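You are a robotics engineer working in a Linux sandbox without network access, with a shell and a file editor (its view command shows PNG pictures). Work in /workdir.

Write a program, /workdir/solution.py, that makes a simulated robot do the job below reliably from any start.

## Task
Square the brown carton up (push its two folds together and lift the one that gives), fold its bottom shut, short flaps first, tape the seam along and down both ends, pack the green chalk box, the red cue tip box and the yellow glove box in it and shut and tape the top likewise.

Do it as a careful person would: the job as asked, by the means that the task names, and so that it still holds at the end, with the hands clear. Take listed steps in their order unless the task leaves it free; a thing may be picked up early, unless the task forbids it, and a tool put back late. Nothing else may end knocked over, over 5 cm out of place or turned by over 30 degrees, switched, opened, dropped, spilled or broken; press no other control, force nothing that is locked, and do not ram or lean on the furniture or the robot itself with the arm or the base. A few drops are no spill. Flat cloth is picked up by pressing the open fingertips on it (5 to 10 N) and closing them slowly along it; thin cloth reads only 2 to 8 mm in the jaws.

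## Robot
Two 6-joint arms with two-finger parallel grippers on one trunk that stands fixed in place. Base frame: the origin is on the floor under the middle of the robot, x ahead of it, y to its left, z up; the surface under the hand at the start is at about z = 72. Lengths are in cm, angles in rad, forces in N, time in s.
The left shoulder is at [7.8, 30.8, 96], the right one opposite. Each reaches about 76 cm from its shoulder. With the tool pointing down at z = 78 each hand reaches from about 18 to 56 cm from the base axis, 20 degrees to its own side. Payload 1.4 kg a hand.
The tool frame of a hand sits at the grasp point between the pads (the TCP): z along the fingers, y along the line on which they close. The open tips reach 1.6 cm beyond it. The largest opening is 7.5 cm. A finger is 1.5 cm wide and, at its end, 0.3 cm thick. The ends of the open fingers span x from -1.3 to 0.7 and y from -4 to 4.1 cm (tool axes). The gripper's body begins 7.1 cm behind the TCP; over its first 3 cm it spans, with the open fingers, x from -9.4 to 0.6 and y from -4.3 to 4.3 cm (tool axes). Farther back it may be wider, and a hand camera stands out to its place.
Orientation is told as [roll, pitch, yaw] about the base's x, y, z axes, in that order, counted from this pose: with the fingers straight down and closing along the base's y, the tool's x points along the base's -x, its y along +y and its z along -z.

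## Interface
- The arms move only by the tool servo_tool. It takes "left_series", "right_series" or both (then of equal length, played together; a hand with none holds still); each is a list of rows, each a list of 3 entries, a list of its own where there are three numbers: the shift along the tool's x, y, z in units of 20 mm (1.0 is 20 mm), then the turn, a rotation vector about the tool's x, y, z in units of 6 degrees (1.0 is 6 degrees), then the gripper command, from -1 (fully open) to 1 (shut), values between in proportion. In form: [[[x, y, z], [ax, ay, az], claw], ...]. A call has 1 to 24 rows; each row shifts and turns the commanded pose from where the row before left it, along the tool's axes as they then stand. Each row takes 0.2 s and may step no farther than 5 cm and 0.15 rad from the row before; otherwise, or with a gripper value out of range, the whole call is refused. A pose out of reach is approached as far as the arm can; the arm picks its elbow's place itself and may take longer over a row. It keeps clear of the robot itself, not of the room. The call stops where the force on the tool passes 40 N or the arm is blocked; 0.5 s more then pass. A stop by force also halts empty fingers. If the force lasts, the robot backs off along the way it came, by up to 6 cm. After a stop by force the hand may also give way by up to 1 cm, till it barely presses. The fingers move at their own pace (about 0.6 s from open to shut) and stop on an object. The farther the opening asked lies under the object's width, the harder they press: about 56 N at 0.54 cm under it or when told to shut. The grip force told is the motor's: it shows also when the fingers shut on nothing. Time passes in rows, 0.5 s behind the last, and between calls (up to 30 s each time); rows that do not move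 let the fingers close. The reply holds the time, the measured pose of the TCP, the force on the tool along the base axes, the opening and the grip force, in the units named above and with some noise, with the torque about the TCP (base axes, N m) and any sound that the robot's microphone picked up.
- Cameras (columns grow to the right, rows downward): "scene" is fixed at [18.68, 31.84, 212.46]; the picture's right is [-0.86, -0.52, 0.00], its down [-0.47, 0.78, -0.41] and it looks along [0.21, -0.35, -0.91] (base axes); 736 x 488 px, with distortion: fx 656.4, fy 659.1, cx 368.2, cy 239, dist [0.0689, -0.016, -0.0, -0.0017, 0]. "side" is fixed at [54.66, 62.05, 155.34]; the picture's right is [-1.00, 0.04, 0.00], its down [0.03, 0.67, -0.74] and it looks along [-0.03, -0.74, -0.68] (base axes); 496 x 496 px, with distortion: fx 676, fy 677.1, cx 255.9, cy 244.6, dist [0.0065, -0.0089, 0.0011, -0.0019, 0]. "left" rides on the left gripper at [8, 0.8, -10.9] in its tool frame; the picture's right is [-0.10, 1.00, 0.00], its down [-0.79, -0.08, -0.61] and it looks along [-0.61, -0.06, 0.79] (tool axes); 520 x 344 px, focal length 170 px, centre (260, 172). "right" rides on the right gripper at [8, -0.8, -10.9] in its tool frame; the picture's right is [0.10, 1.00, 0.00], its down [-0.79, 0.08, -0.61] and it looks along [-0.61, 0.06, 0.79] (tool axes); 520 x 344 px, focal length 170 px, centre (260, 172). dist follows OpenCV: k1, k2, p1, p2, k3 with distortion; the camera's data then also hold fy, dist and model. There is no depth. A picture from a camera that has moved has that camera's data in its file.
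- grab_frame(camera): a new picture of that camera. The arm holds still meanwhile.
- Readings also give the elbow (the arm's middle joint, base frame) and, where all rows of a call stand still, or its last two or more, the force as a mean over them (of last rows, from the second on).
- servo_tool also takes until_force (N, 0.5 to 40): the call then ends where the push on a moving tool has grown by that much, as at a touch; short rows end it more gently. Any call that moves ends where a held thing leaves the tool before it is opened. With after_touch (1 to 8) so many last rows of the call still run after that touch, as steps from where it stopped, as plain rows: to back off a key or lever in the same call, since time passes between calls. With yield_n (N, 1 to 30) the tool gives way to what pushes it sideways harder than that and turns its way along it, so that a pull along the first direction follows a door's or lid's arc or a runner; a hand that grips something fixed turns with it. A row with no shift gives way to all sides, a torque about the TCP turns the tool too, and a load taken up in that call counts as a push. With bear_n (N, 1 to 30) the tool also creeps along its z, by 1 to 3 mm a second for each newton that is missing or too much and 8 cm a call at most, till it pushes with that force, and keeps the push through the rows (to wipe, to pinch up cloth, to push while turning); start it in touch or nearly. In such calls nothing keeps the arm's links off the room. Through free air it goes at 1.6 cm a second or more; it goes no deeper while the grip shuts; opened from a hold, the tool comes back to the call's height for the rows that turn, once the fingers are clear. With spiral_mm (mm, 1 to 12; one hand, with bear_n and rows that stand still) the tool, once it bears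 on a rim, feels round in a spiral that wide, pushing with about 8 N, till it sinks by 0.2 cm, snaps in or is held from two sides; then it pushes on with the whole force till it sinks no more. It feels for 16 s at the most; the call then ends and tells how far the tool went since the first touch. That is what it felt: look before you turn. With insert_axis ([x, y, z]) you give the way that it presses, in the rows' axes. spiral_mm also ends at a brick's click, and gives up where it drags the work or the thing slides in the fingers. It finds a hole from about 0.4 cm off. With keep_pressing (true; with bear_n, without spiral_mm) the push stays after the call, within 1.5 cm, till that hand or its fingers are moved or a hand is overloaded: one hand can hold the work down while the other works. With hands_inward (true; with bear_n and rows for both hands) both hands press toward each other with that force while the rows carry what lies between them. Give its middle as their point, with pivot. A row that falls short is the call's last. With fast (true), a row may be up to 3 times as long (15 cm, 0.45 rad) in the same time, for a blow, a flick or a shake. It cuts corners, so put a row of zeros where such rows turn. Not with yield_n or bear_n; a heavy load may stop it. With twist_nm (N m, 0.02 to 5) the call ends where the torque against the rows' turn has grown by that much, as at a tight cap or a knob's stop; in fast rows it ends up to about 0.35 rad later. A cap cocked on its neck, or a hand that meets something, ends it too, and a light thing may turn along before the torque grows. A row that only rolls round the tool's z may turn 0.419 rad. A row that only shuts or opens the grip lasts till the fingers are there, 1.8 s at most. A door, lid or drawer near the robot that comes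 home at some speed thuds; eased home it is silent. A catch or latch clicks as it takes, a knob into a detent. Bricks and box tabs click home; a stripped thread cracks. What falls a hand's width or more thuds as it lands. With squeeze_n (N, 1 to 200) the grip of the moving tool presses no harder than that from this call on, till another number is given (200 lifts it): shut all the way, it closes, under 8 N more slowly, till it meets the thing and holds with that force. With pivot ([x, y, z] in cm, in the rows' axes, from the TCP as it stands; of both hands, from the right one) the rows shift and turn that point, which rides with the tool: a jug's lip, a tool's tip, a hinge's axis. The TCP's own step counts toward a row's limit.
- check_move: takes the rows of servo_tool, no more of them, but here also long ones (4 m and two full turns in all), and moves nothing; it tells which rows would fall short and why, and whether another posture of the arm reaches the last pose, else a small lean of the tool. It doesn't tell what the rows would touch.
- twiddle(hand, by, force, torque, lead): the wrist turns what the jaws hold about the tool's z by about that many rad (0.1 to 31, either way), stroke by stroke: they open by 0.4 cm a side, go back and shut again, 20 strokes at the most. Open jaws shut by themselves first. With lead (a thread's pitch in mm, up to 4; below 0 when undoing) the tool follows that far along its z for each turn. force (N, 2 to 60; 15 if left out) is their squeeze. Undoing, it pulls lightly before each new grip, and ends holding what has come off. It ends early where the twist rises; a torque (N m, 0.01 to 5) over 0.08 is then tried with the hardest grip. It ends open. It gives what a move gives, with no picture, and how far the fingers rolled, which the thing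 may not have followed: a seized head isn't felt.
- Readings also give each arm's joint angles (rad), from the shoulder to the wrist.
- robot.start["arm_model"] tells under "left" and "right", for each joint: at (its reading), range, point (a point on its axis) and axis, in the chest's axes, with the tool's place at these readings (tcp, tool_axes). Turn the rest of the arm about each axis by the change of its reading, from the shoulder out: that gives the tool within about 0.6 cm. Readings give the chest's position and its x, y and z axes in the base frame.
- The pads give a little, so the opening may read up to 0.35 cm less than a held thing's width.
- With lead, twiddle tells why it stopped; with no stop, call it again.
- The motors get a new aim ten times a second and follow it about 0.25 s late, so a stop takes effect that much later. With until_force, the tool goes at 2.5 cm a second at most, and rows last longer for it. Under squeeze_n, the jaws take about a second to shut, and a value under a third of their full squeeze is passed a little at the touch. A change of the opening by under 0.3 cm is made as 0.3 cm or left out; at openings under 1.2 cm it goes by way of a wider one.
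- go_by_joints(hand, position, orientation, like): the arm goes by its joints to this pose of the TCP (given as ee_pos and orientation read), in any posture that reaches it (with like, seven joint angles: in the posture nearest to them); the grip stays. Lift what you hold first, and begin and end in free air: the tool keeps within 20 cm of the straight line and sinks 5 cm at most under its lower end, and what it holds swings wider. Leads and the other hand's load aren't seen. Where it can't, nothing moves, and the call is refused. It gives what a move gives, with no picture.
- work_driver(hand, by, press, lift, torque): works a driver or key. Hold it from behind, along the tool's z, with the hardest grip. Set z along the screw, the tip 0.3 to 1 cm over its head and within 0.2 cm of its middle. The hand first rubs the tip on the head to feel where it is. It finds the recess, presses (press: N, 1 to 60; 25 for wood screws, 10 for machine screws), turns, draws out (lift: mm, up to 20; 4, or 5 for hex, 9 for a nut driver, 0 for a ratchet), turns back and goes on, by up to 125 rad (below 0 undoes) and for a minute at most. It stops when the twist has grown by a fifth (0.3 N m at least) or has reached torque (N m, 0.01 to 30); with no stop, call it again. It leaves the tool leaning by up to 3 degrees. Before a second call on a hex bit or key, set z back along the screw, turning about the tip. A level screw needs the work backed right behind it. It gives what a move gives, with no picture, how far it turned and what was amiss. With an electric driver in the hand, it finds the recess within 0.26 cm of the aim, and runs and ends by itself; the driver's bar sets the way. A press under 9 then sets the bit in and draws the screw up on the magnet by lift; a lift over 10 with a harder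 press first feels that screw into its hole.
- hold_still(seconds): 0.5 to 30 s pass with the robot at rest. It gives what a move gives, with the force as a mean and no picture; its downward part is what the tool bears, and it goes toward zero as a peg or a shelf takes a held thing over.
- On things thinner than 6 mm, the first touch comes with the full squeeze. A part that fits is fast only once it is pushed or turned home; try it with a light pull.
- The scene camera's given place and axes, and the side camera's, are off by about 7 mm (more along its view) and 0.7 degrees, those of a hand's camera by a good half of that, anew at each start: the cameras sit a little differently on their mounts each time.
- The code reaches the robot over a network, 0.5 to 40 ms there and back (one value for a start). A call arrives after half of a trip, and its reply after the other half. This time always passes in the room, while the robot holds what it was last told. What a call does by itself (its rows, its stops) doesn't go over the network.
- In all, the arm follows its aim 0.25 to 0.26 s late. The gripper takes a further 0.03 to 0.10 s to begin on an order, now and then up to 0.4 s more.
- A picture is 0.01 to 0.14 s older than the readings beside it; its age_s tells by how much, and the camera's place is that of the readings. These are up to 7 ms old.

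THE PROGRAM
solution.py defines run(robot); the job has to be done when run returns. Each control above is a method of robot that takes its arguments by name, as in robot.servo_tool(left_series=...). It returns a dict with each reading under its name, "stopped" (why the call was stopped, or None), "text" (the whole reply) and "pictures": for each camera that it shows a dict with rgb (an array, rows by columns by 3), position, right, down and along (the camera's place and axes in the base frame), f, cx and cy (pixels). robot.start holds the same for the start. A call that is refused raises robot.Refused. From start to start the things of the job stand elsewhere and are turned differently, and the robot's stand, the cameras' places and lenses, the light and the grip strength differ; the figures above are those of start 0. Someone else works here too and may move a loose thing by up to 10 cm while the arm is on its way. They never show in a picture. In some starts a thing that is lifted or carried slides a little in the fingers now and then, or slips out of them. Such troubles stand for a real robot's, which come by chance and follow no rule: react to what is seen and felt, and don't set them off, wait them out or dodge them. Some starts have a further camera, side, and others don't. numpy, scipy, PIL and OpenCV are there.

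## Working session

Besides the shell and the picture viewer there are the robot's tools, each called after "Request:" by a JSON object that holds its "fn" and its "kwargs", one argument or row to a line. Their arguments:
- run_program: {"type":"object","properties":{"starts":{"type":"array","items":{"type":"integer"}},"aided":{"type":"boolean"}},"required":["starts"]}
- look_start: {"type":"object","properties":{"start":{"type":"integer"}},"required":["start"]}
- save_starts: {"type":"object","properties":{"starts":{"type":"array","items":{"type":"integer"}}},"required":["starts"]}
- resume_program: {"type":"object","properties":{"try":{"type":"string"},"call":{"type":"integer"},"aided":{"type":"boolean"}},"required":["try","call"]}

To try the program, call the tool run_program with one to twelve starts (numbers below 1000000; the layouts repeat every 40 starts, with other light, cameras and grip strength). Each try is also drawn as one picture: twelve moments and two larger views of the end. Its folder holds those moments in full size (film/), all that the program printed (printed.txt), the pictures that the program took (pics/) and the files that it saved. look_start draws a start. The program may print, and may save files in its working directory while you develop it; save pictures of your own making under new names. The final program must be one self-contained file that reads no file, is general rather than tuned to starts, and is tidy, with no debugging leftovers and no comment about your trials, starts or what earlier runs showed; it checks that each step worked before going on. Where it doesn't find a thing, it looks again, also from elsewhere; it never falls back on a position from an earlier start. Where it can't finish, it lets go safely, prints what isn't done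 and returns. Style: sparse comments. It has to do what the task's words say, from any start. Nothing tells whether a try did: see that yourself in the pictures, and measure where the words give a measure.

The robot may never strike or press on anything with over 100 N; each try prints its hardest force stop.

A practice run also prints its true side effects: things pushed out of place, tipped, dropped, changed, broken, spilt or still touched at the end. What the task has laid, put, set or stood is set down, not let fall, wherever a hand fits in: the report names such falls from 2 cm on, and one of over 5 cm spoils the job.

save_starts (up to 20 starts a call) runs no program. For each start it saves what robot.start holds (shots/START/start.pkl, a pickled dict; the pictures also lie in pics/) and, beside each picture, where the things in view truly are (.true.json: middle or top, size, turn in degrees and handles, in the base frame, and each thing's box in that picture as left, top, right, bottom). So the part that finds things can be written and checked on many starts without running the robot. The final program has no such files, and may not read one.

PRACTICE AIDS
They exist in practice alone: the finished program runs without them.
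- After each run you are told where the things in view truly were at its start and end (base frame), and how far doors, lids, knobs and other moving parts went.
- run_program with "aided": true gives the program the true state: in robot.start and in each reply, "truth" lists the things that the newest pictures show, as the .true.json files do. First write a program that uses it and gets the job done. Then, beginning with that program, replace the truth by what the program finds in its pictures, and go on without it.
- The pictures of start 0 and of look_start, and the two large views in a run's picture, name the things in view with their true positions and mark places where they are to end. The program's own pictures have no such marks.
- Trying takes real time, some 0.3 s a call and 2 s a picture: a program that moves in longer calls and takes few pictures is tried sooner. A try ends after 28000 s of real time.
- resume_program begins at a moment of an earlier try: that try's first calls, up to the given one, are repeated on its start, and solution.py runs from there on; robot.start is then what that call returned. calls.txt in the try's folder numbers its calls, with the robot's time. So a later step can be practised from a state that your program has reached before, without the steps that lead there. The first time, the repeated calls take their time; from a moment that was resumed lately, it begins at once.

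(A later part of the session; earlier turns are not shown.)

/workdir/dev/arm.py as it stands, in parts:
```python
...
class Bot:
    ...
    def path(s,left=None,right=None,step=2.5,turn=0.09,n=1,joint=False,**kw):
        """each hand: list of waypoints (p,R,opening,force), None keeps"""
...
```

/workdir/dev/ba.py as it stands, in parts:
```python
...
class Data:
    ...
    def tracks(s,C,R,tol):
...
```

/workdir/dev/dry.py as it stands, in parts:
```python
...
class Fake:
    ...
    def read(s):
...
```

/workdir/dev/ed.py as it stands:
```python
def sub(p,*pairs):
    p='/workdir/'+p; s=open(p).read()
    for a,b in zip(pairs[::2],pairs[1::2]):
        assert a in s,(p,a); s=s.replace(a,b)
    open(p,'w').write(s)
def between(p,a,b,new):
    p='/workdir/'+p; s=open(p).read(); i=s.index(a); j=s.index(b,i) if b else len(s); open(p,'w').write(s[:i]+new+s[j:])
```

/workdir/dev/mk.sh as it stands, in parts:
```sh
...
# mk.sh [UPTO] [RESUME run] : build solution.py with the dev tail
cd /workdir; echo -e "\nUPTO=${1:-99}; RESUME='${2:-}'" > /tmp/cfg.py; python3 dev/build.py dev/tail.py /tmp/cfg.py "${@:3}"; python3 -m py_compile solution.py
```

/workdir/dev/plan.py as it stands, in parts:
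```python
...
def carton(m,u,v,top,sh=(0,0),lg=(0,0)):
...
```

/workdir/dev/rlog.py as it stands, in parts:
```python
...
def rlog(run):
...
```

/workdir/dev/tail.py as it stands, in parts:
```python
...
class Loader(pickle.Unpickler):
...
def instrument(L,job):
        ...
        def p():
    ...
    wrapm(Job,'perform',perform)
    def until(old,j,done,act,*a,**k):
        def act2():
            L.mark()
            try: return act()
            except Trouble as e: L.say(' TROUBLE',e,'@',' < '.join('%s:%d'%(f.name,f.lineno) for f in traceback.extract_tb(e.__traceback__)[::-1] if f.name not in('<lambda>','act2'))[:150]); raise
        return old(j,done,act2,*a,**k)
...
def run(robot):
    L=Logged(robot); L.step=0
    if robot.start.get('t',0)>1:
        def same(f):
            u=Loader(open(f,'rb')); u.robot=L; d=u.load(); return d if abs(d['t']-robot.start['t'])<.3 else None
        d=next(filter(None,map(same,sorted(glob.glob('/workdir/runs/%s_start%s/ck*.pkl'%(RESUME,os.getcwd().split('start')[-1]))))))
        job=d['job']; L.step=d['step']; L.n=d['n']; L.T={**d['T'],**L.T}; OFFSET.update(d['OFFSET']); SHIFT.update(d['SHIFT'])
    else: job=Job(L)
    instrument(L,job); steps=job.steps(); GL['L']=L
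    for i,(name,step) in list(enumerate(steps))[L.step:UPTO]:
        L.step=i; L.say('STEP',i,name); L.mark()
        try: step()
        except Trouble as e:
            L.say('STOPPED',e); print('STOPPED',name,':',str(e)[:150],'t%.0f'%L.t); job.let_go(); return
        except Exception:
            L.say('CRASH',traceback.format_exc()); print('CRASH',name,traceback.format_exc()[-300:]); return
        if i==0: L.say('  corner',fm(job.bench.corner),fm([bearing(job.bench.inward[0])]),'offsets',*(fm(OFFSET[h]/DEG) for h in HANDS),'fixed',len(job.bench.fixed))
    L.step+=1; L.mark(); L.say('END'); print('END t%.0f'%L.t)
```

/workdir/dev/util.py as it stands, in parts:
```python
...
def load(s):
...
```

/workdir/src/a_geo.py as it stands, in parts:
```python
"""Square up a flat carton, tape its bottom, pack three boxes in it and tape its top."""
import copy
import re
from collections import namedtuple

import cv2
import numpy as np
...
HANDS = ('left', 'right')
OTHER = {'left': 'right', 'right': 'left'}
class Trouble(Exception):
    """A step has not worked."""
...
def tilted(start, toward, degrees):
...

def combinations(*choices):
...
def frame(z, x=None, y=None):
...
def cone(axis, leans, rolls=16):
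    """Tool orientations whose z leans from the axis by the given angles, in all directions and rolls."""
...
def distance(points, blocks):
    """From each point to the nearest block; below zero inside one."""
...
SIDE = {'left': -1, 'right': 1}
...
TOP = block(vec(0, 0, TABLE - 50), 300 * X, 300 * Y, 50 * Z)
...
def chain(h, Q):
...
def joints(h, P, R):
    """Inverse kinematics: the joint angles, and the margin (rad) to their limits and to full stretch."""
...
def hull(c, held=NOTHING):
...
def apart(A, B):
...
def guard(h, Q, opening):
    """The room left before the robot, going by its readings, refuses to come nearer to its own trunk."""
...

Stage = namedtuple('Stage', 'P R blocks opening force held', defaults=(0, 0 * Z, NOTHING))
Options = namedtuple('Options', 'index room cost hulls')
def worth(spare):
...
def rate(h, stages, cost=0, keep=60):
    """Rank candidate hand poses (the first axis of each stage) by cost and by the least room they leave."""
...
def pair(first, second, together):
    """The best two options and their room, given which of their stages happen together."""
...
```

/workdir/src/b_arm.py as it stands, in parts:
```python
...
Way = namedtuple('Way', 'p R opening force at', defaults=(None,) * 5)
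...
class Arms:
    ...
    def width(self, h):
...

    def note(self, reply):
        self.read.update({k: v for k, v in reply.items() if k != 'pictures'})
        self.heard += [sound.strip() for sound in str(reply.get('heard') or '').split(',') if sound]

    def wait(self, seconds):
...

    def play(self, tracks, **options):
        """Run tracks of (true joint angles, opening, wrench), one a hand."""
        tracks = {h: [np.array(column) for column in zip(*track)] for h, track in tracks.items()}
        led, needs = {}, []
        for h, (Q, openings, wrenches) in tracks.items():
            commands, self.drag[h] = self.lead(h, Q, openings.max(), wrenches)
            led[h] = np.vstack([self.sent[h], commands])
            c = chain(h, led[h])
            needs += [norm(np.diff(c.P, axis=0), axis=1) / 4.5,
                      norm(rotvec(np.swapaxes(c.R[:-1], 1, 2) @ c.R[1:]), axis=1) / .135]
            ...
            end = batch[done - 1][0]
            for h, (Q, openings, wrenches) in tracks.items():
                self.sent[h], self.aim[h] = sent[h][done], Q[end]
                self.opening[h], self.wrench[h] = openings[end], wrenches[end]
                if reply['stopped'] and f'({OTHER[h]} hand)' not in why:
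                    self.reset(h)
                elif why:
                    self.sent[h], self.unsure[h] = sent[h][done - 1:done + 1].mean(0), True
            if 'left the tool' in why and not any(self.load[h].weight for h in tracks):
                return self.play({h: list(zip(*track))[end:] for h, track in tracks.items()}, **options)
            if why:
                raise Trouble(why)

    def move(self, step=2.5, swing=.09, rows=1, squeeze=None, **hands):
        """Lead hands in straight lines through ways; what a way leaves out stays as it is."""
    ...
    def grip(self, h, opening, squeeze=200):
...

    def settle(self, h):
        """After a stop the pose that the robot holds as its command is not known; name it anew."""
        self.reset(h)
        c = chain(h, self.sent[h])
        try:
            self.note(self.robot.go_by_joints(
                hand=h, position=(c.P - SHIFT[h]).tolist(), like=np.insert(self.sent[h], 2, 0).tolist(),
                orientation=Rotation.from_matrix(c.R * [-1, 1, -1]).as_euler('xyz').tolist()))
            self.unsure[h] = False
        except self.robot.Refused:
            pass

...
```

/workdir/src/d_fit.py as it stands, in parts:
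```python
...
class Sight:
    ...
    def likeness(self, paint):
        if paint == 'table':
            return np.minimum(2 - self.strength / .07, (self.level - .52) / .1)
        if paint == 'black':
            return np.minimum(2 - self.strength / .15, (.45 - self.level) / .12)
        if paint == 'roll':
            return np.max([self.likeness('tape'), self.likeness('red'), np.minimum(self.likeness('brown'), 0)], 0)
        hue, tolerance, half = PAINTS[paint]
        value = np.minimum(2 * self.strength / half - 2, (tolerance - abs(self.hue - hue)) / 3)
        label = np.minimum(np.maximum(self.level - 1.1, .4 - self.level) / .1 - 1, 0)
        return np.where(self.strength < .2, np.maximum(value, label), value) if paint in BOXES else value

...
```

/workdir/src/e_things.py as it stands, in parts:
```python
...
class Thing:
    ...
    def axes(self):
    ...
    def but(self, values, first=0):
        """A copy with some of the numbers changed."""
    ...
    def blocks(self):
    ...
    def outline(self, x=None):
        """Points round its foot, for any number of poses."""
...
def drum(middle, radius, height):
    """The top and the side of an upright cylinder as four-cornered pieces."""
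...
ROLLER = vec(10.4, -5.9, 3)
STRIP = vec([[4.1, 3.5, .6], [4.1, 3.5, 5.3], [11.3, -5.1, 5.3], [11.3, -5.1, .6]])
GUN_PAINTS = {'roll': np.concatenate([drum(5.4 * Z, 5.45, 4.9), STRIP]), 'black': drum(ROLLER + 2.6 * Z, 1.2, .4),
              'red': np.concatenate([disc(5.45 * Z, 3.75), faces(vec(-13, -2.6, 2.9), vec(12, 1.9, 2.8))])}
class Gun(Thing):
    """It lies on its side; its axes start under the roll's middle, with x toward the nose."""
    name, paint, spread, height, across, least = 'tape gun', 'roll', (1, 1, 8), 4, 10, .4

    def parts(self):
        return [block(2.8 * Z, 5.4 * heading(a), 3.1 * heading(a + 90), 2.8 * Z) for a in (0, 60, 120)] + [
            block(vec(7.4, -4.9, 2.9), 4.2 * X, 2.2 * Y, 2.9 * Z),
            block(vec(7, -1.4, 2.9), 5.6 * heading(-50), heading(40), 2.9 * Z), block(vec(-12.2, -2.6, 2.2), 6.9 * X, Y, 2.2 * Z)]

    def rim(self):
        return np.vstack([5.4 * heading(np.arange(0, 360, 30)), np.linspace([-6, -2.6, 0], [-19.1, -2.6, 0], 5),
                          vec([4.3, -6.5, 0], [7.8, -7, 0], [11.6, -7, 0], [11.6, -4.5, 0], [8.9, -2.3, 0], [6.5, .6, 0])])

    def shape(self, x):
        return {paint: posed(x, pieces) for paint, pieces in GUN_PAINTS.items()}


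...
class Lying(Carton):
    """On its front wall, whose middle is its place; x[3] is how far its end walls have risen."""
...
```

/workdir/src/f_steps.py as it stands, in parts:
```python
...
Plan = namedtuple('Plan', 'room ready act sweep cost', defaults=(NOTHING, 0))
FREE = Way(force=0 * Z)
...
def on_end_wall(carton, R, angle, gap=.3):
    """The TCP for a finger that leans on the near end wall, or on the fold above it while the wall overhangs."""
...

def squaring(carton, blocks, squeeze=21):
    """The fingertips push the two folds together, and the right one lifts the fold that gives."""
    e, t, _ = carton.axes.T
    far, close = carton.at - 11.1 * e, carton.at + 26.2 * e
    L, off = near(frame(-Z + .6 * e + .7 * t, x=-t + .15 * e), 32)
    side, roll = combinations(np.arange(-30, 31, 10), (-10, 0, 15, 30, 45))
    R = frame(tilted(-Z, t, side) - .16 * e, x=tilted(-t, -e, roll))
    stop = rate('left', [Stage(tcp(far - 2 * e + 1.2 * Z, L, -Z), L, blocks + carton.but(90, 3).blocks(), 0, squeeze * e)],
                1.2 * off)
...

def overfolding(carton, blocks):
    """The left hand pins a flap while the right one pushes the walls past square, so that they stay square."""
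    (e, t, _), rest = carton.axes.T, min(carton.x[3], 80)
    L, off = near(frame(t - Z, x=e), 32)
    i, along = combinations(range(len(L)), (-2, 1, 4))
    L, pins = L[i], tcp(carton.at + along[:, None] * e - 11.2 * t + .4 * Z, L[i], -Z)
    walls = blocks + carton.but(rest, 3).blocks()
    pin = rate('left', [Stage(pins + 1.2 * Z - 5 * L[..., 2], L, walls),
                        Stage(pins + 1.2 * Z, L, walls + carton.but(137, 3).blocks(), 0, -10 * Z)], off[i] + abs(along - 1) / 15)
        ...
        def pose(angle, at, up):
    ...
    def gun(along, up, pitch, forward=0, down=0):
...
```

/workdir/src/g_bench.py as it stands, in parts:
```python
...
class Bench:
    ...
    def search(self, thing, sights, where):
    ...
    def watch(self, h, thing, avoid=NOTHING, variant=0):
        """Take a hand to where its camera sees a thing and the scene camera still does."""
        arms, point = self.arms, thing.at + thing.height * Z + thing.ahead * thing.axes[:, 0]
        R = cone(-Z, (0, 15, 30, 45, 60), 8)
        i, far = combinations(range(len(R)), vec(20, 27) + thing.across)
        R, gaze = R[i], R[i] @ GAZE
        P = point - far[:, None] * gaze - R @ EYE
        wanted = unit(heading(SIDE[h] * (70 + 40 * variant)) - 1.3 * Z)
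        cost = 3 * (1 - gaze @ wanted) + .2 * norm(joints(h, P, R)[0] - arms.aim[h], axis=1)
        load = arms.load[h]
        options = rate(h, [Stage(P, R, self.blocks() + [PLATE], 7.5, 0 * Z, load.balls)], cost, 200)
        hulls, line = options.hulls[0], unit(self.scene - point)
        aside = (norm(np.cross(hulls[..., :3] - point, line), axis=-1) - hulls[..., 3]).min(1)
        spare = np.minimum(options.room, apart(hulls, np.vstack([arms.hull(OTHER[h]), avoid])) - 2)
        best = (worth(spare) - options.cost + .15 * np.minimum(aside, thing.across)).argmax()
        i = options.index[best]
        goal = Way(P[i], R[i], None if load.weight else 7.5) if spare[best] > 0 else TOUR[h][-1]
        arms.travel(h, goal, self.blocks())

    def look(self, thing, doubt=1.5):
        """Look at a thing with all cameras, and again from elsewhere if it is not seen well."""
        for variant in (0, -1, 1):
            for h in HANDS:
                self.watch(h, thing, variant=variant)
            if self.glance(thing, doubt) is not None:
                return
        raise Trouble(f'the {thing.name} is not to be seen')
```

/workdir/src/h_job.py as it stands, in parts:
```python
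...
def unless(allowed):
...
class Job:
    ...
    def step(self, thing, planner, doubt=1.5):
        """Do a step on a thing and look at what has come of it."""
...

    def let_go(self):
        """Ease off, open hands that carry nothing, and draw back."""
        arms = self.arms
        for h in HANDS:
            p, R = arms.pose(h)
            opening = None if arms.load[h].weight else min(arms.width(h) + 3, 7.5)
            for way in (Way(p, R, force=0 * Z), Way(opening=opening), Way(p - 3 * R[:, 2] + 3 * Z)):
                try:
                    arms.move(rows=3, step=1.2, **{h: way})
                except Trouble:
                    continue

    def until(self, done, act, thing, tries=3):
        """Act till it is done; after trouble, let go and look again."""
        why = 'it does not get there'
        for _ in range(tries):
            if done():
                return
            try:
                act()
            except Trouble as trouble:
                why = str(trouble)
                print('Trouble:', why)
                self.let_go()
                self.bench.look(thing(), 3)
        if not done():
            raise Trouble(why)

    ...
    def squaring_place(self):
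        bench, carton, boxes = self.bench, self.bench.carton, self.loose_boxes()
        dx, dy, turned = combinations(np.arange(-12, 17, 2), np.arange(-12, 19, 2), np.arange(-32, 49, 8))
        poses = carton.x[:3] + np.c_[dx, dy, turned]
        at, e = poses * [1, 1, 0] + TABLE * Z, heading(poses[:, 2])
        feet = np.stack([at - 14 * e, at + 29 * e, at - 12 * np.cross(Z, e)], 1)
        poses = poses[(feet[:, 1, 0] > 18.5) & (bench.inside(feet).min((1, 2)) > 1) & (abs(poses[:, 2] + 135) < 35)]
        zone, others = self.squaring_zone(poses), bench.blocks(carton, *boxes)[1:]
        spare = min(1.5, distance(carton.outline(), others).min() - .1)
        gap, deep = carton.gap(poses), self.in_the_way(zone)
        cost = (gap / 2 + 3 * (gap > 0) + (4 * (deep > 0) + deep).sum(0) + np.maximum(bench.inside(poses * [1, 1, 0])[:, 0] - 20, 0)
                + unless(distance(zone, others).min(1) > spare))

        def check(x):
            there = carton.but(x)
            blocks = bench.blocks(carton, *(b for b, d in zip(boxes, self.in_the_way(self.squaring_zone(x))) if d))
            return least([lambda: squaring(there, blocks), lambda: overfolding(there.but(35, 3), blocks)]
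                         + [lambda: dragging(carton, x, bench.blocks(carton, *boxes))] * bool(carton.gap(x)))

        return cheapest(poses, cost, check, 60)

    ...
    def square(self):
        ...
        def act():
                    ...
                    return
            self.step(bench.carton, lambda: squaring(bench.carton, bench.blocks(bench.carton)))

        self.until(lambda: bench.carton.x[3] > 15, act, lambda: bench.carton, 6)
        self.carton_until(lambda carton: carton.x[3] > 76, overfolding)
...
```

```bash
cd /workdir; cat > /tmp/e.py <<'E'
from ed import *
sub('src/d_fit.py',"""        if paint == 'black':
            return np.minimum(2 - self.strength / .15, (.45 - self.level) / .12)
""","""        if paint == 'dark':
            return (.5 - self.level) / .12
""")
sub('src/e_things.py',"'black': drum(ROLLER + 2.6 * Z, 1.2, .4)","'dark': drum(ROLLER + 2.6 * Z, 1.3, 5.2)",
 "    name, paint, spread, height, across, least = 'tape gun', 'roll', (1, 1, 8), 4, 10, .4\n",
 "    name, paint, spread, height, across, least = 'tape gun', 'roll', (1, 1, 5), 4, 10, .4\n    turns = 0, -12, 12, -24, 24\n")
sub('src/a_geo.py','''Stage = namedtuple(''','''TIP_EDGES = np.array([[x, y * (.3 + .15 * up), 1.6 - up] for up in np.arange(0, 1.6, .15) for x in (.6, -.9 - up) for y in (1, -1)])


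def nose(R, push, below):
    """Where shut fingertips meet the edge of a low thing: from the TCP, over their lowest corner, and how vague that is."""
    points = TIP_EDGES @ np.swapaxes(R, -1, -2)
    height = points[..., 2] - points[..., 2].min(-1, keepdims=True)
    weight = np.exp(points @ push / .06) * (height < below)
    weight /= weight.sum(-1, keepdims=True)
    mean = (weight * height).sum(-1)
    return (weight[..., None] * points).sum(-2), mean, np.sqrt((weight * (height - mean[..., None]) ** 2).sum(-1))


Stage = namedtuple(''')
between('src/f_steps.py','def squaring(','def overfolding(','''def squaring(carton, blocks, height=.85, squeeze=23):
    """The fingertips push the two folds together, level with their creases, and the right one lifts the fold that gives."""
    e, t, _ = carton.axes.T
    L = cone(-Z, (25, 35, 45, 55), 24)
    lead, over, vague = nose(L, e, .8)
    far = carton.at - 11 * e + over[:, None] * Z - lead
    stop = rate('left', [Stage(far - back * e + 1.2 * Z, L, blocks + carton.but(angle, 3).blocks(), 0, force * e)
                         for back, angle, force in ((2, 2, 0), (0, 90, squeeze))],
                6 * abs(over - .33) + 6 * vague + 2 * abs(L[..., 2] @ e - .5))
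    flip, lean, side, roll = combinations((1, -1), (10, 18), np.arange(-40, 41, 10), np.arange(-45, 46, 15))
    R = frame(tilted(tilted(-Z, -e, lean), t, side), x=flip[:, None] * tilted(-t, -e, roll))
    lead, over, vague = nose(R, -e, 1.3)
    close, hover = carton.at + 26 * e + over[:, None] * Z - lead, np.maximum(height - over, 0)
    lift = rate('right', [Stage(close + 2 * e + 1.2 * Z, R, blocks)]
                + [Stage(close + up * Z, R, blocks, 0, -squeeze * e) for up in (1.2, 4)]
                + [Stage(on_end_wall(carton, R, a), R, blocks) for a in (45, 88)],
                4 * vague + 6 * np.maximum(over - .9, 0) + abs(side) / 60 + abs(roll) / 60)
    i, j, spare = pair(stop, lift, [(0, 0)] + [(1, k) for k in range(1, 5)])
    L, R, hover, folds = L[i], R[j], {'left': .1, 'right': hover[j]}, {'left': far[i], 'right': close[j]}
    feet = {h: folds[h] + 2 * SIDE[h] * e for h in HANDS}

    def push(*forces):
        return [Way(force=f * e - 3 * Z) for f in forces]

    def act(arms):
        def given():
            return (arms.pose('left')[0] - folds['left'] - arms.pose('right')[0] + folds['right']) @ e

        def arc(*stations):
            arms.move(step=1, left=push(*(f for _, f in stations)),
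                      right=[Way(on_end_wall(carton, R, a) + error['right'], force=-f * e) for a, f in stations])

        arms.move(step=1, **{h: Way(p + 1.6 * Z) for h, p in feet.items()})
        arms.move(step=.3, **{h: Way(p - .5 * Z, force=-3 * Z) for h, p in feet.items()})
        error = {h: (arms.pose(h)[0] - p) * Z for h, p in feet.items()}
        start = {h: folds[h] + error[h] + hover[h] * Z for h in HANDS}
        arms.move(step=.4, **{h: [Way(p + error[h] + hover[h] * Z, force=0 * Z), Way(start[h] + SIDE[h] * e)] for h, p in feet.items()})
        start['right'] += np.clip(start['right'] - arms.pose('right')[0], -.4, .4) * Z
        arms.move(step=.4, **{h: Way(p) for h, p in start.items()})
        arms.move(left=push(8), right=Way(force=-8 * e))
        if given() > 2.2:
            raise Trouble('a fingertip has slipped over its fold')
        arms.move(left=push(15), right=Way(force=-15 * e))
        arms.move(step=.5, left=push(15, squeeze, squeeze), right=[
            Way(start['right'] + up * Z, force=-f * (e + up / 37 * Z)) for up, f in ((1, 15), (2, squeeze), (3.5, squeeze))])
        before = given()
        arc((20, 14), (28, 9), (36, 6))
        if not 1.3 < given() - before < 6:
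            arms.move(step=1, left=push(6, 0), right=[Way(start['right'] + .5 * Z), FREE])
            raise Trouble('the folds do not give')
        arc((45, 5), (60, 4), (75, 3), (90, 2))
        arms.wait(2)
        arms.move(step=1.5, left=FREE, right=[Way(on_end_wall(carton, R, a), force=0 * Z) for a in range(80, 19, -15)])
        arms.move(left=Way(feet['left'] + 3 * Z), right=Way(on_end_wall(carton, R, 25, 3)))
        return carton.but(35, 3)

    return Plan(spare, {'left': Way(feet['left'] + 4 * Z, L, 0), 'right': Way(feet['right'] + 4 * Z, R, 0)}, act)


''')
sub('src/b_arm.py',"""            if 'left the tool' in why and not any(self.load[h].weight for h in tracks):
                return self.play({h: list(zip(*track))[end:] for h, track in tracks.items()}, **options)
            if why:
""","""            short = re.search(r'short by ([\\d.]+) cm', why)
            lacking = float(short[1]) + .2 if short else 1 if 'left the tool' in why and not self.carrying(*tracks) else np.inf
            if lacking < min(leeway, 1.5):
                rest = {h: list(zip(*track))[min(end + bool(short), len(track[0]) - 1):] for h, track in tracks.items()}
                return self.play(rest, leeway - lacking, **options) if end + bool(short) < len(parts) else None
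            if why:
""","def play(self, tracks, **options):","def play(self, tracks, leeway=3, **options):",
'''one a hand."""''','''one a hand; rows may fall a little short."""''',
"""    def note(self, reply):""","""    def carrying(self, *hands):
        return any(self.load[h].weight for h in hands)

    def note(self, reply):""")
E
dev/py /tmp/e.py; cat > /tmp/t.py <<'E'
from an import *
import time
for x in ((46,2,-135),(49,5,-128),(44,0.8,-135),(50,-2,-150),(47,8,-120)):
    c=Lying([*x,2]); t0=time.time(); p=squaring(c,[TOP]); e=c.axes[:,0]
    print(x,'room%.1f'%p.room,'%.1fs'%(time.time()-t0),*( '%s z%s x%s h%.2f v%.2f'%(h[0],w.R[:,2]@c.axes,w.R[:,0]@c.axes,*nose(w.R,-SIDE[h]*e,.8 if h=='left' else 1.3)[1:]) for h,w in p.ready.items()))
E
dev/py /tmp/t.py; python3 - <<'E'
import sys; sys.path.insert(0,'/workdir/dev')
from rlog import rlog
for e in rlog('075_start13'):
    if e[1]=='servo_tool' and any('reach' in k for k in e[3]): print({k:v for k,v in e[3].items() if 'reach' in k or k=='stopped'}, len(e[2].get('right_series',[]))); break
E
```

```text
(46, 2, -135) room-1.2 0.2s l z[ 0.57  0.58 -0.57] x[ 0.71 -0.7  -0.  ] h0.52 v0.09 r z[-0.15 -0.5  -0.85] x[ 0.36 -0.83  0.42] h0.85 v0.08
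(49, 5, -128) room-1.3 0.2s l z[ 0.45  0.68 -0.57] x[ 0.53 -0.72 -0.45] h0.47 v0.09 r z[-0.31 -0.   -0.95] x[-0. -1.  0.] h0.43 v0.27
(44, 0.8, -135) room-1.2 0.1s l z[ 0.57  0.58 -0.57] x[ 0.71 -0.7  -0.  ] h0.52 v0.09 r z[-0.13 -0.64 -0.75] x[ 0.42 -0.73  0.55] h0.59 v0.04
(50, -2, -150) room-2.0 0.1s l z[-0.65  0.29 -0.71] x[-0.47 -0.88  0.07] h0.72 v0.02 r z[-0.13 -0.64 -0.75] x[ 0.42 -0.73  0.55] h0.59 v0.04
(47, 8, -120) room-1.1 0.2s l z[ 0.71  0.42 -0.57] x[ 0.62 -0.76  0.21] h0.78 v0.09 r z[-0.31  0.   -0.95] x[ 0. -1. -0.] h0.43 v0.27
{'stopped': None, 'right hand out of reach, approached as far as the arm can': "row 8 (row 8: the arm would meet the robot's body; short by 1.0 cm and 0.052 rad)"} 10
```

```bash
cd /workdir; dev/py - <<'E'
from ed import *
sub('src/f_steps.py',"""    stop = rate('left', [Stage(far - back * e + 1.2 * Z, L, blocks + carton.but(angle, 3).blocks(), 0, force * e)
                         for back, angle, force in ((2, 2, 0), (0, 90, squeeze))],
""","""    stop = rate('left', [Stage(far - 1.5 * e + 1.2 * Z, L, blocks + carton.but(90, 3).blocks(), 0, force * e) for force in (0, squeeze)],
""")
E
cat >> /tmp/t.py <<'E'
print('room map: rows x, cols y')
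for yaw in (-150,-135,-120):
  for x in (43,47,51,55):
    print(yaw,x,' '.join('%4.1f/%4.1f'%(squaring(Lying([x,y,yaw,2]),[TOP]).room,overfolding(Lying([x,y,yaw,35]),[TOP]).room) for y in (-14,-8,-2,4,10,16)))
E
dev/py /tmp/t.py
```

```text
(46, 2, -135) room2.5 0.2s l z[ 0.57  0.58 -0.57] x[ 0.01 -0.7  -0.71] h0.29 v0.08 r z[-0.15 -0.5  -0.85] x[ 0.36 -0.83  0.42] h0.85 v0.08
(49, 5, -128) room2.9 0.1s l z[ 0.46  0.53 -0.71] x[ 0.05 -0.81 -0.58] h0.32 v0.11 r z[-0.31 -0.   -0.95] x[-0. -1.  0.] h0.43 v0.27
(44, 0.8, -135) room2.9 0.2s l z[ 0.57  0.58 -0.57] x[ 0.01 -0.7  -0.71] h0.29 v0.08 r z[-0.15 -0.5  -0.85] x[ 0.09 -0.87  0.49] h0.51 v0.17
(50, -2, -150) room0.3 0.0s l z[ 0.16  0.8  -0.57] x[ 0.98 -0.08  0.17] h0.42 v0.17 r z[-0.13 -0.64 -0.75] x[ 0.42 -0.73  0.55] h0.59 v0.04
(47, 8, -120) room2.6 0.2s l z[ 0.53  0.47 -0.71] x[-0.07 -0.81 -0.58] h0.30 v0.10 r z[-0.31  0.   -0.95] x[ 0. -1. -0.] h0.43 v0.27
room map: rows x, cols y
-150 43 -0.7/ 1.1 -0.7/ 1.1 -0.7/ 1.1 -0.7/ 1.1 -0.7/ 1.1 -1.0/ 1.1
-150 47  0.3/ 2.4  0.3/ 2.4  1.4/ 2.4  1.7/ 2.4  0.9/ 2.4  0.3/ 2.4
-150 51 -0.3/ 2.4 -0.1/ 2.4  0.3/ 2.4  0.3/ 2.4  0.3/ 2.4 -0.1/ 2.4
-150 55 -3.4/ 2.4 -0.3/ 2.4 -0.3/ 2.4 -0.6/ 2.4 -1.1/ 2.4 -1.4/ 2.4
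-135 43  2.4/ 2.4  2.4/ 2.4  2.4/ 2.4  2.4/ 2.4  2.4/ 2.4  2.4/ 2.4
-135 47  2.7/ 2.4  2.9/ 2.4  2.7/ 2.4  2.4/ 2.4  2.9/ 2.4  2.9/ 2.4
-135 51  2.0/ 2.4  2.7/ 2.4  2.8/ 2.4  2.9/ 2.4  2.9/ 2.4  2.9/ 2.4
-135 55 -0.2/ 2.4  0.4/ 2.4  0.6/ 2.4  0.9/ 2.4  0.6/ 2.4  0.6/ 2.4
-120 43  2.6/ 0.6  2.6/ 1.6  2.5/ 1.6  2.5/ 2.0  2.6/ 2.3  2.6/ 2.4
-120 47  2.6/ 1.6  2.6/ 2.3  2.6/ 2.3  2.6/ 2.2  2.6/ 2.4  2.6/ 2.6
-120 51  3.0/ 2.3  3.0/ 2.4  2.6/ 2.4  2.6/ 2.4  2.6/ 2.4  3.0/ 2.4
-120 55  2.5/ 2.4  2.9/ 2.4  3.0/ 2.4  2.9/ 2.4  2.9/ 2.4  2.5/ 2.4
```

```bash
cd /workdir; dev/py - <<'E'
from ed import *
between('src/h_job.py','    def let_go(self):','    def until(','')
sub('src/h_job.py','self.let_go()','self.arms.let_go()','job.let_go()','job.arms.let_go()')
sub('dev/tail.py','job.let_go()','job.arms.let_go()')
sub('src/b_arm.py','''    def settle(self, h):''','''    def let_go(self):
        """Ease off, open hands that carry nothing, and draw back."""
        with suppress(Trouble):
            self.move(rows=4, **{h: Way(*self.pose(h), force=0 * Z) for h in HANDS})
        for h in HANDS:
            if not self.carrying(h) and self.width(h) < 7 and self.read[h + '_grip_force'] > 5:
                with suppress(Trouble):
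                    self.grip(h, min(self.width(h) + 2.5, 7.5))
            p, R = self.pose(h)
            for shift in (2 * Z - 5 * R[:, 2], 5 * Z, 4 * Z + 3 * X, 4 * Z - 3 * X):
                Q, margin = joints(h, p + shift, R)
                if margin > 0 and guard(h, Q, self.width(h)) > 0 and apart(hull(chain(h, Q)), self.hull(OTHER[h])) > 0:
                    with suppress(Trouble):
                        self.move(step=1.2, **{h: Way(p + shift, R, force=0 * Z)})
                    break

    def settle(self, h):''')
sub('src/a_geo.py','from collections import namedtuple\n','from collections import namedtuple\nfrom contextlib import suppress\n')
sub('src/g_bench.py','''                self.watch(h, thing, variant=variant)
''','''                try:
                    self.watch(h, thing, variant=variant)
                except Trouble:
                    self.arms.let_go()
''',"        best = (worth(spare) - options.cost","        best = (1.5 * worth(spare) - options.cost")
sub('src/h_job.py','''            self.step(bench.carton, lambda: squaring(bench.carton, bench.blocks(bench.carton)))

        self.until(lambda: bench.carton.x[3] > 15, act, lambda: bench.carton, 6)''','''            way = next(ways)
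            self.step(bench.carton, lambda: squaring(bench.carton, bench.blocks(bench.carton), *way))

        ways = itertools.cycle([(.85, 22), (.65, 24), (1, 24), (.85, 26)])
        self.until(lambda: bench.carton.x[3] > 15, act, lambda: bench.carton, 8)''',
'''                + unless(distance(zone, others).min(1) > spare))
''','''                + np.maximum(4 - distance(carton.outline(poses), bench.gun.blocks()).min(1), 0)
                + unless(distance(zone, others).min(1) > spare))
''')
sub('src/a_geo.py','import copy\n','import copy\nimport itertools\n')
E
mkdir -p /tmp/dry; (dev/py dev/dry.py 2 4 5 7 14 > /tmp/dry/a.txt 2>&1 &) ; (dev/py dev/dry.py 15 18 21 22 25 > /tmp/dry/b.txt 2>&1 &); dev/mk.sh 3
```

```text
(no output)
```

Request:
{"fn": "run_program", "kwargs": {
  "starts": [3,13,6,9],
  "aided": true
}}

```text
start 3: the program ran to its end; ended at 572 s after 337 calls; force stops 0; side effects: none; picture: runs/076_start3/film.png
truly, at the start (base frame, cm): brown carton middle [43.2, -15.0, 72.2], turned -128.0 degrees; green chalk box middle [35.1, 9.1, 73.4], turned 68.0 degrees; brown carton inside top [39.7, -12.3, 79.8], turned -128.0 degrees; red cue tip box middle [50.9, 2.1, 73.5], turned 148.0 degrees; yellow glove box middle [65.2, -8.0, 73.7], turned 109.0 degrees; brown carton back wall middle [33.9, -26.8, 73.1], turned to 178.0 degrees (shut 90.0, open 0.0); brown carton back bottom flap middle [26.9, -21.3, 73.1], turned to 0.0 degrees (shut 90.0, open 0.0); brown carton left wall middle [45.4, -12.3, 72.8], turned to 2.0 degrees (shut 90.0, open 0.0); brown carton front bottom flap middle [36.2, -9.5, 72.2], turned to 0.0 degrees (shut 90.0, open 0.0); brown carton back top flap middle [40.8, -32.3, 73.1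], turned to 0.0 degrees (shut 90.0, open 0.0); brown carton left bottom flap middle [38.7, -7.0, 72.8], turned to 0.0 degrees (shut 90.0, open 0.0); brown carton front top flap middle [50.2, -20.6, 72.2], turned to 0.0 degrees (shut 90.0, open 0.0); brown carton left top flap middle [52.0, -17.6, 72.8], turned to 0.0 degrees (shut 90.0, open 0.0); carton leaflet middle [55.9, -42.1, 85.3], turned -136.0 degrees; red tape gun middle [15.5, -43.2, 74.9], turned -37.0 degrees
truly, at the end (base frame, cm): brown carton middle [42.4, -3.6, 72.2], turned -123.0 degrees; green chalk box middle [20.8, -3.1, 73.4], turned 67.0 degrees; brown carton inside top [38.7, -1.1, 79.8], turned -123.0 degrees; red cue tip box middle [41.1, 15.7, 73.5], turned 150.0 degrees; yellow glove box middle [65.2, -8.0, 73.7], turned 109.0 degrees; red tape gun middle [15.0, -43.6, 74.9], turned -40.0 degrees; brown carton right wall middle [32.2, -19.0, 72.8], turned to 5.0 degrees (shut 90.0, open 0.0); brown carton left bottom flap middle [37.3, 4.0, 73.2], turned to 0.1 degrees (shut 90.0, open 0.0); brown carton back wall middle [34.2, -16.1, 73.9], turned to 175.0 degrees (shut 90.0, open 0.0); brown carton back top flap middle [41.6, -21.0, 73.8], turned to 0.3 degrees (shut 90.0, open 0.0); brown carton right bottom flap middle [25.1, -14.3, 72.8], turned to -0.0 degrees (shut 90.0, open 0.0); brown carton front bottom flap middle [35.0, 1.3, 72.2], turned to 0.0 degrees (shut 90.0, open 0.0); brown carton back bottom flap middle [26.8, -11.2, 73.9], turned to 0.0 degrees (shut 90.0, open 0.0); carton leaflet middle [55.9, -42.1, 85.3], turned -136.0 degrees; brown carton left wall middle [44.4, -0.6, 73.2], turned to 5.0 degrees (shut 90.0, open 0.0); brown carton front top flap middle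 [49.8, -8.5, 72.2], turned to 0.7 degrees (shut 90.0, open 0.0)
truly, parts that move: brown carton back wall turns from 90 (shut) to 0 (open) degrees: 178 at the start, 139.5 to 178 on the way, 175 at the end; brown carton back bottom flap turns from 90 (shut) to 0 (open) degrees: 0 at the start, 0 to 0 on the way, 0 at the end; brown carton left wall turns from 90 (shut) to 0 (open) degrees: 2 at the start, 2 to 40.5 on the way, 5 at the end; brown carton front bottom flap turns from 90 (shut) to 0 (open) degrees: 0 at the start, 0 to 0 on the way, 0 at the end; brown carton back top flap turns from 90 (shut) to 0 (open) degrees: 0 at the start, 0 to 1.5 on the way, 0.3 at the end; brown carton left bottom flap turns from 90 (shut) to 0 (open) degrees: 0 at the start, 0 to 0.1 on the way, 0.1 at the end; brown carton front top flap turns from 90 (shut) to 0 (open) degrees: 0 at the start, 0 to 1.3 on the way, 0.7 at the end; brown carton left top flap turns from 90 (shut) to 0 (open) degrees: 0 at the start, -0.5 to 0 on the way, -0.4 at the end
Trouble: the folds do not give
Trouble: the folds do not give
Trouble: the folds do not give
Trouble: the folds do not give
Trouble: the folds do not give
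Trouble: the folds do not give
Trouble: the folds do not give
Trouble: the folds do not give
STOPPED squaring the carton up : the folds do not give t567

start 13: the program ran to its end; ended at 773 s after 490 calls; force stops 0; side effects: none; picture: runs/076_start13/film.png
truly, at the start (base frame, cm): brown carton middle [36.6, -1.5, 72.2], turned -145.0 degrees; green chalk box middle [44.5, 18.3, 73.4], turned 23.0 degrees; brown carton inside top [34.0, 2.2, 79.8], turned -145.0 degrees; red cue tip box middle [66.0, 6.2, 73.5], turned 132.0 degrees; yellow glove box middle [56.1, 4.8, 73.7], turned 129.0 degrees; brown carton back wall middle [24.3, -10.1, 73.1], turned to 178.0 degrees (shut 90.0, open 0.0); brown carton back top flap middle [29.3, -17.4, 73.1], turned to 0.0 degrees (shut 90.0, open 0.0); brown carton front top flap middle [41.6, -8.8, 72.2], turned to 0.0 degrees (shut 90.0, open 0.0); brown carton left wall middle [39.5, 0.5, 72.8], turned to 2.0 degrees (shut 90.0, open 0.0); brown carton left top flap middle [44.3, -6.5, 72.8], turned to 0.0 degrees (shut 90.0, open 0.0); brown carton back bottom flap middle [19.2, -2.8, 73.1], turned to 0.0 degrees (shut 90.0, open 0.0); brown carton front bottom flap middle [31.5, 5.8, 72.2], turned to 0.0 degrees (shut 90.0, open 0.0); brown carton right bottom flap middle [16.5, -5.1, 72.4], turned to -0.0 degrees (shut 90.0, open 0.0); brown carton left bottom flap middle [34.6, 7.5, 72.8], turned to 0.0 degrees (shut 90.0, open 0.0); red tape gun middle [10.9, -32.0, 74.9], turned -23.0 degrees; carton leaflet middle [50.0, -39.2, 85.3], turned -136.0 degrees
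truly, at the end (base frame, cm): brown carton middle [43.7, 2.2, 72.2], turned -124.0 degrees; green chalk box middle [47.5, 20.4, 73.4], turned 21.0 degrees; brown carton inside top [40.0, 4.6, 79.8], turned -124.0 degrees; red cue tip box middle [59.2, 11.6, 73.5], turned 133.0 degrees; yellow glove box middle [63.8, -5.6, 73.7], turned 127.0 degrees; red tape gun middle [10.9, -32.0, 74.9], turned -23.0 degrees; carton leaflet middle [50.0, -39.2, 85.3], turned -136.0 degrees; brown carton right wall middle [33.5, -13.3, 72.4], turned to 2.0 degrees (shut 90.0, open 0.0); brown carton left bottom flap middle [38.6, 9.8, 72.8], turned to 0.0 degrees (shut 90.0, open 0.0); brown carton back wall middle [35.5, -10.3, 73.1], turned to 178.0 degrees (shut 90.0, open 0.0); brown carton back top flap middle [42.9, -15.2, 73.1], turned to 0.4 degrees (shut 90.0, open 0.0); brown carton right bottom flap middle [26.4, -8.6, 72.4], turned to -0.0 degrees (shut 90.0, open 0.0); brown carton front bottom flap middle [36.3, 7.1, 72.2], turned to 0.0 degrees (shut 90.0, open 0.0); brown carton back bottom flap middle [28.1, -5.4, 73.1], turned to 0.4 degrees (shut 90.0, open 0.0); brown carton left wall middle [45.7, 5.1, 72.8], turned to 2.0 degrees (shut 90.0, open 0.0); brown carton front top flap middle [51.1, -2.7, 72.2], turned to 0.0 degrees (shut 90.0, open 0.0)
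truly, parts that move: brown carton back wall turns from 90 (shut) to 0 (open) degrees: 178 at the start, 178 to 178 on the way, 178 at the end; brown carton back top flap turns from 90 (shut) to 0 (open) degrees: 0 at the start, 0 to 0.4 on the way, 0.4 at the end; brown carton front top flap turns from 90 (shut) to 0 (open) degrees: 0 at the start, 0 to 0.1 on the way, 0 at the end; brown carton left wall turns from 90 (shut) to 0 (open) degrees: 2 at the start, 2 to 2.1 on the way, 2 at the end; brown carton left top flap turns from 90 (shut) to 0 (open) degrees: 0 at the start, 0 to 0.4 on the way, 0.3 at the end; brown carton back bottom flap turns from 90 (shut) to 0 (open) degrees: 0 at the start, 0 to 0.9 on the way, 0.4 at the end; brown carton front bottom flap turns from 90 (shut) to 0 (open) degrees: 0 at the start, 0 to 0 on the way, 0 at the end; brown carton right bottom flap turns from 90 (shut) to 0 (open) degrees: -0 at the start, -0.5 to -0 on the way, -0 at the end
Trouble: the folds do not give
Trouble: a fingertip has slipped over its fold
Trouble: it does not get there
Trouble: it does not get there
Trouble: the folds do not give
Trouble: the folds do not give
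Trouble: the folds do not give
STOPPED squaring the carton up : the folds do not give t768

start 6: the program ran to its end; ended at 582 s after 349 calls; force stops 0; side effects: none; picture: runs/076_start6/film.png
truly, at the start (base frame, cm): brown carton middle [38.7, -17.7, 72.2], turned -162.0 degrees; green chalk box middle [47.8, 13.8, 73.4], turned 133.0 degrees; brown carton inside top [37.3, -13.5, 79.8], turned -162.0 degrees; red cue tip box middle [56.5, 6.7, 73.5], turned -156.0 degrees; yellow glove box middle [60.5, -6.3, 73.7], turned -53.0 degrees; brown carton back wall middle [24.4, -22.3, 73.1], turned to 178.0 degrees (shut 90.0, open 0.0); brown carton back top flap middle [27.2, -30.8, 73.1], turned to 0.0 degrees (shut 90.0, open 0.0); brown carton front top flap middle [41.4, -26.1, 72.2], turned to 0.0 degrees (shut 90.0, open 0.0); brown carton left wall middle [42.0, -16.6, 72.8], turned to 2.0 degrees (shut 90.0, open 0.0); brown carton left top flap middle [44.7, -24.7, 72.8], turned to 0.0 degrees (shut 90.0, open 0.0); brown carton back bottom flap middle [21.7, -13.9, 73.1], turned to 0.0 degrees (shut 90.0, open 0.0); brown carton front bottom flap middle [35.9, -9.2, 72.2], turned to 0.0 degrees (shut 90.0, open 0.0); brown carton left bottom flap middle [39.4, -8.5, 72.8], turned to 0.0 degrees (shut 90.0, open 0.0); red tape gun middle [15.9, -45.0, 74.9], turned -41.0 degrees; carton leaflet middle [62.0, -42.8, 85.3], turned -130.0 degrees
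truly, at the end (base frame, cm): brown carton middle [39.8, -11.2, 72.2], turned -131.0 degrees; green chalk box middle [47.8, 13.8, 73.4], turned 133.0 degrees; brown carton inside top [36.4, -8.2, 79.8], turned -131.0 degrees; red cue tip box middle [56.5, 6.7, 73.5], turned -156.0 degrees; yellow glove box middle [60.8, -6.1, 73.7], turned -51.0 degrees; brown carton back wall middle [29.9, -22.4, 73.8], turned to 175.2 degrees (shut 90.0, open 0.0); brown carton left bottom flap middle [35.7, -2.9, 73.2], turned to -0.6 degrees (shut 90.0, open 0.0); brown carton back top flap middle [36.6, -28.3, 73.8], turned to 0.4 degrees (shut 90.0, open 0.0); brown carton right bottom flap middle [21.2, -19.5, 72.8], turned to -0.2 degrees (shut 90.0, open 0.0); red tape gun middle [15.5, -45.2, 74.9], turned -45.0 degrees; brown carton back bottom flap middle [23.2, -16.6, 73.8], turned to 0.7 degrees (shut 90.0, open 0.0); brown carton front bottom flap middle [33.1, -5.3, 72.2], turned to 0.8 degrees (shut 90.0, open 0.0); brown carton left wall middle [42.1, -8.5, 73.2], turned to 4.8 degrees (shut 90.0, open 0.0); brown carton front top flap middle [46.4, -17.0, 72.2], turned to 0.1 degrees (shut 90.0, open 0.0); brown carton left top flap middle [48.5, -14.1, 73.2], turned to 0.1 degrees (shut 90.0, open 0.0); carton leaflet middle [62.0, -42.8, 85.3], turned -130.0 degrees
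truly, parts that move: brown carton back wall turns from 90 (shut) to 0 (open) degrees: 178 at the start, 151.6 to 178 on the way, 175.2 at the end; brown carton back top flap turns from 90 (shut) to 0 (open) degrees: 0 at the start, 0 to 0.5 on the way, 0.4 at the end; brown carton front top flap turns from 90 (shut) to 0 (open) degrees: 0 at the start, 0 to 0.2 on the way, 0.1 at the end; brown carton left wall turns from 90 (shut) to 0 (open) degrees: 2 at the start, 2 to 28.4 on the way, 4.8 at the end; brown carton left top flap turns from 90 (shut) to 0 (open) degrees: 0 at the start, 0 to 0.1 on the way, 0.1 at the end; brown carton back bottom flap turns from 90 (shut) to 0 (open) degrees: 0 at the start, -0.8 to 2.6 on the way, 0.7 at the end; brown carton front bottom flap turns from 90 (shut) to 0 (open) degrees: 0 at the start, 0 to 1.3 on the way, 0.8 at the end; brown carton left bottom flap turns from 90 (shut) to 0 (open) degrees: 0 at the start, -0.8 to 0 on the way, -0.6 at the end
Trouble: the folds do not give
Trouble: the folds do not give
Trouble: a fingertip has slipped over its fold
Trouble: the folds do not give
Trouble: a fingertip has slipped over its fold
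Trouble: the folds do not give
Trouble: the folds do not give
STOPPED squaring the carton up : the folds do not give t576

start 9: the program ran to its end; ended at 751 s after 514 calls; force stops 0; side effects: none; picture: runs/076_start9/film.png
truly, at the start (base frame, cm): brown carton middle [33.9, -9.4, 72.2], turned -118.0 degrees; green chalk box middle [40.8, 8.0, 73.4], turned -42.0 degrees; brown carton inside top [30.0, -7.3, 79.8], turned -118.0 degrees; red cue tip box middle [50.2, 14.4, 73.5], turned -81.0 degrees; yellow glove box middle [60.1, -1.4, 73.7], turned 89.0 degrees; brown carton back wall middle [27.0, -22.7, 73.1], turned to 178.0 degrees (shut 90.0, open 0.0); brown carton left wall middle [35.5, -6.3, 72.8], turned to 2.0 degrees (shut 90.0, open 0.0); brown carton back bottom flap middle [19.1, -18.6, 73.1], turned to 0.0 degrees (shut 90.0, open 0.0); brown carton back top flap middle [34.8, -26.8, 73.1], turned to 0.0 degrees (shut 90.0, open 0.0); brown carton left bottom flap middle [28.0, -2.4, 72.8], turned to 0.0 degrees (shut 90.0, open 0.0); brown carton front bottom flap middle [26.0, -5.3, 72.2], turned to 0.0 degrees (shut 90.0, open 0.0); brown carton front top flap middle [41.8, -13.5, 72.2], turned to 0.0 degrees (shut 90.0, open 0.0); brown carton left top flap middle [43.1, -10.2, 72.8], turned to 0.0 degrees (shut 90.0, open 0.0); carton leaflet middle [56.7, -34.4, 85.3], turned -142.0 degrees; red tape gun middle [16.6, -47.3, 74.9], turned -46.0 degrees
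truly, at the end (base frame, cm): brown carton middle [36.5, -17.9, 72.2], turned -135.0 degrees; green chalk box middle [40.8, 8.0, 73.4], turned -42.0 degrees; brown carton inside top [33.3, -14.8, 79.8], turned -135.0 degrees; red cue tip box middle [45.0, 15.8, 73.5], turned -84.0 degrees; yellow glove box middle [60.1, -1.4, 73.7], turned 89.0 degrees; brown carton left bottom flap middle [33.0, -9.4, 72.8], turned to 0.1 degrees (shut 90.0, open 0.0); brown carton back wall middle [25.8, -28.5, 73.1], turned to 178.0 degrees (shut 90.0, open 0.0); brown carton front bottom flap middle [30.2, -11.6, 72.2], turned to 0.1 degrees (shut 90.0, open 0.0); brown carton back bottom flap middle [19.6, -22.2, 73.1], turned to 0.4 degrees (shut 90.0, open 0.0); brown carton right bottom flap middle [17.3, -25.0, 72.4], turned to 0.0 degrees (shut 90.0, open 0.0); brown carton back top flap middle [32.1, -34.8, 73.1], turned to -0.8 degrees (shut 90.0, open 0.0); brown carton left wall middle [39.0, -15.5, 72.8], turned to 2.0 degrees (shut 90.0, open 0.0); red tape gun middle [16.2, -47.8, 74.9], turned -47.0 degrees; brown carton front top flap middle [42.7, -24.2, 72.2], turned to 0.2 degrees (shut 90.0, open 0.0); brown carton left top flap middle [44.9, -21.5, 72.8], turned to 0.1 degrees (shut 90.0, open 0.0); carton leaflet middle [56.9, -34.6, 85.3], turned -141.0 degrees
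truly, parts that move: brown carton back wall turns from 90 (shut) to 0 (open) degrees: 178 at the start, 178 to 178 on the way, 178 at the end; brown carton left wall turns from 90 (shut) to 0 (open) degrees: 2 at the start, 2 to 2 on the way, 2 at the end; brown carton back bottom flap turns from 90 (shut) to 0 (open) degrees: 0 at the start, -0.2 to 1.1 on the way, 0.4 at the end; brown carton back top flap turns from 90 (shut) to 0 (open) degrees: 0 at the start, -1.4 to 0 on the way, -0.8 at the end; brown carton left bottom flap turns from 90 (shut) to 0 (open) degrees: 0 at the start, 0 to 0.1 on the way, 0.1 at the end; brown carton front bottom flap turns from 90 (shut) to 0 (open) degrees: 0 at the start, 0 to 0.1 on the way, 0.1 at the end; brown carton front top flap turns from 90 (shut) to 0 (open) degrees: 0 at the start, 0 to 0.3 on the way, 0.2 at the end; brown carton left top flap turns from 90 (shut) to 0 (open) degrees: 0 at the start, 0 to 0.1 on the way, 0.1 at the end
Trouble: the folds do not give
Trouble: the folds do not give
Trouble: the folds do not give
Trouble: the folds do not give
Trouble: it does not get there
Trouble: it does not get there
Trouble: it does not get there
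STOPPED squaring the carton up : it does not get there t746
```

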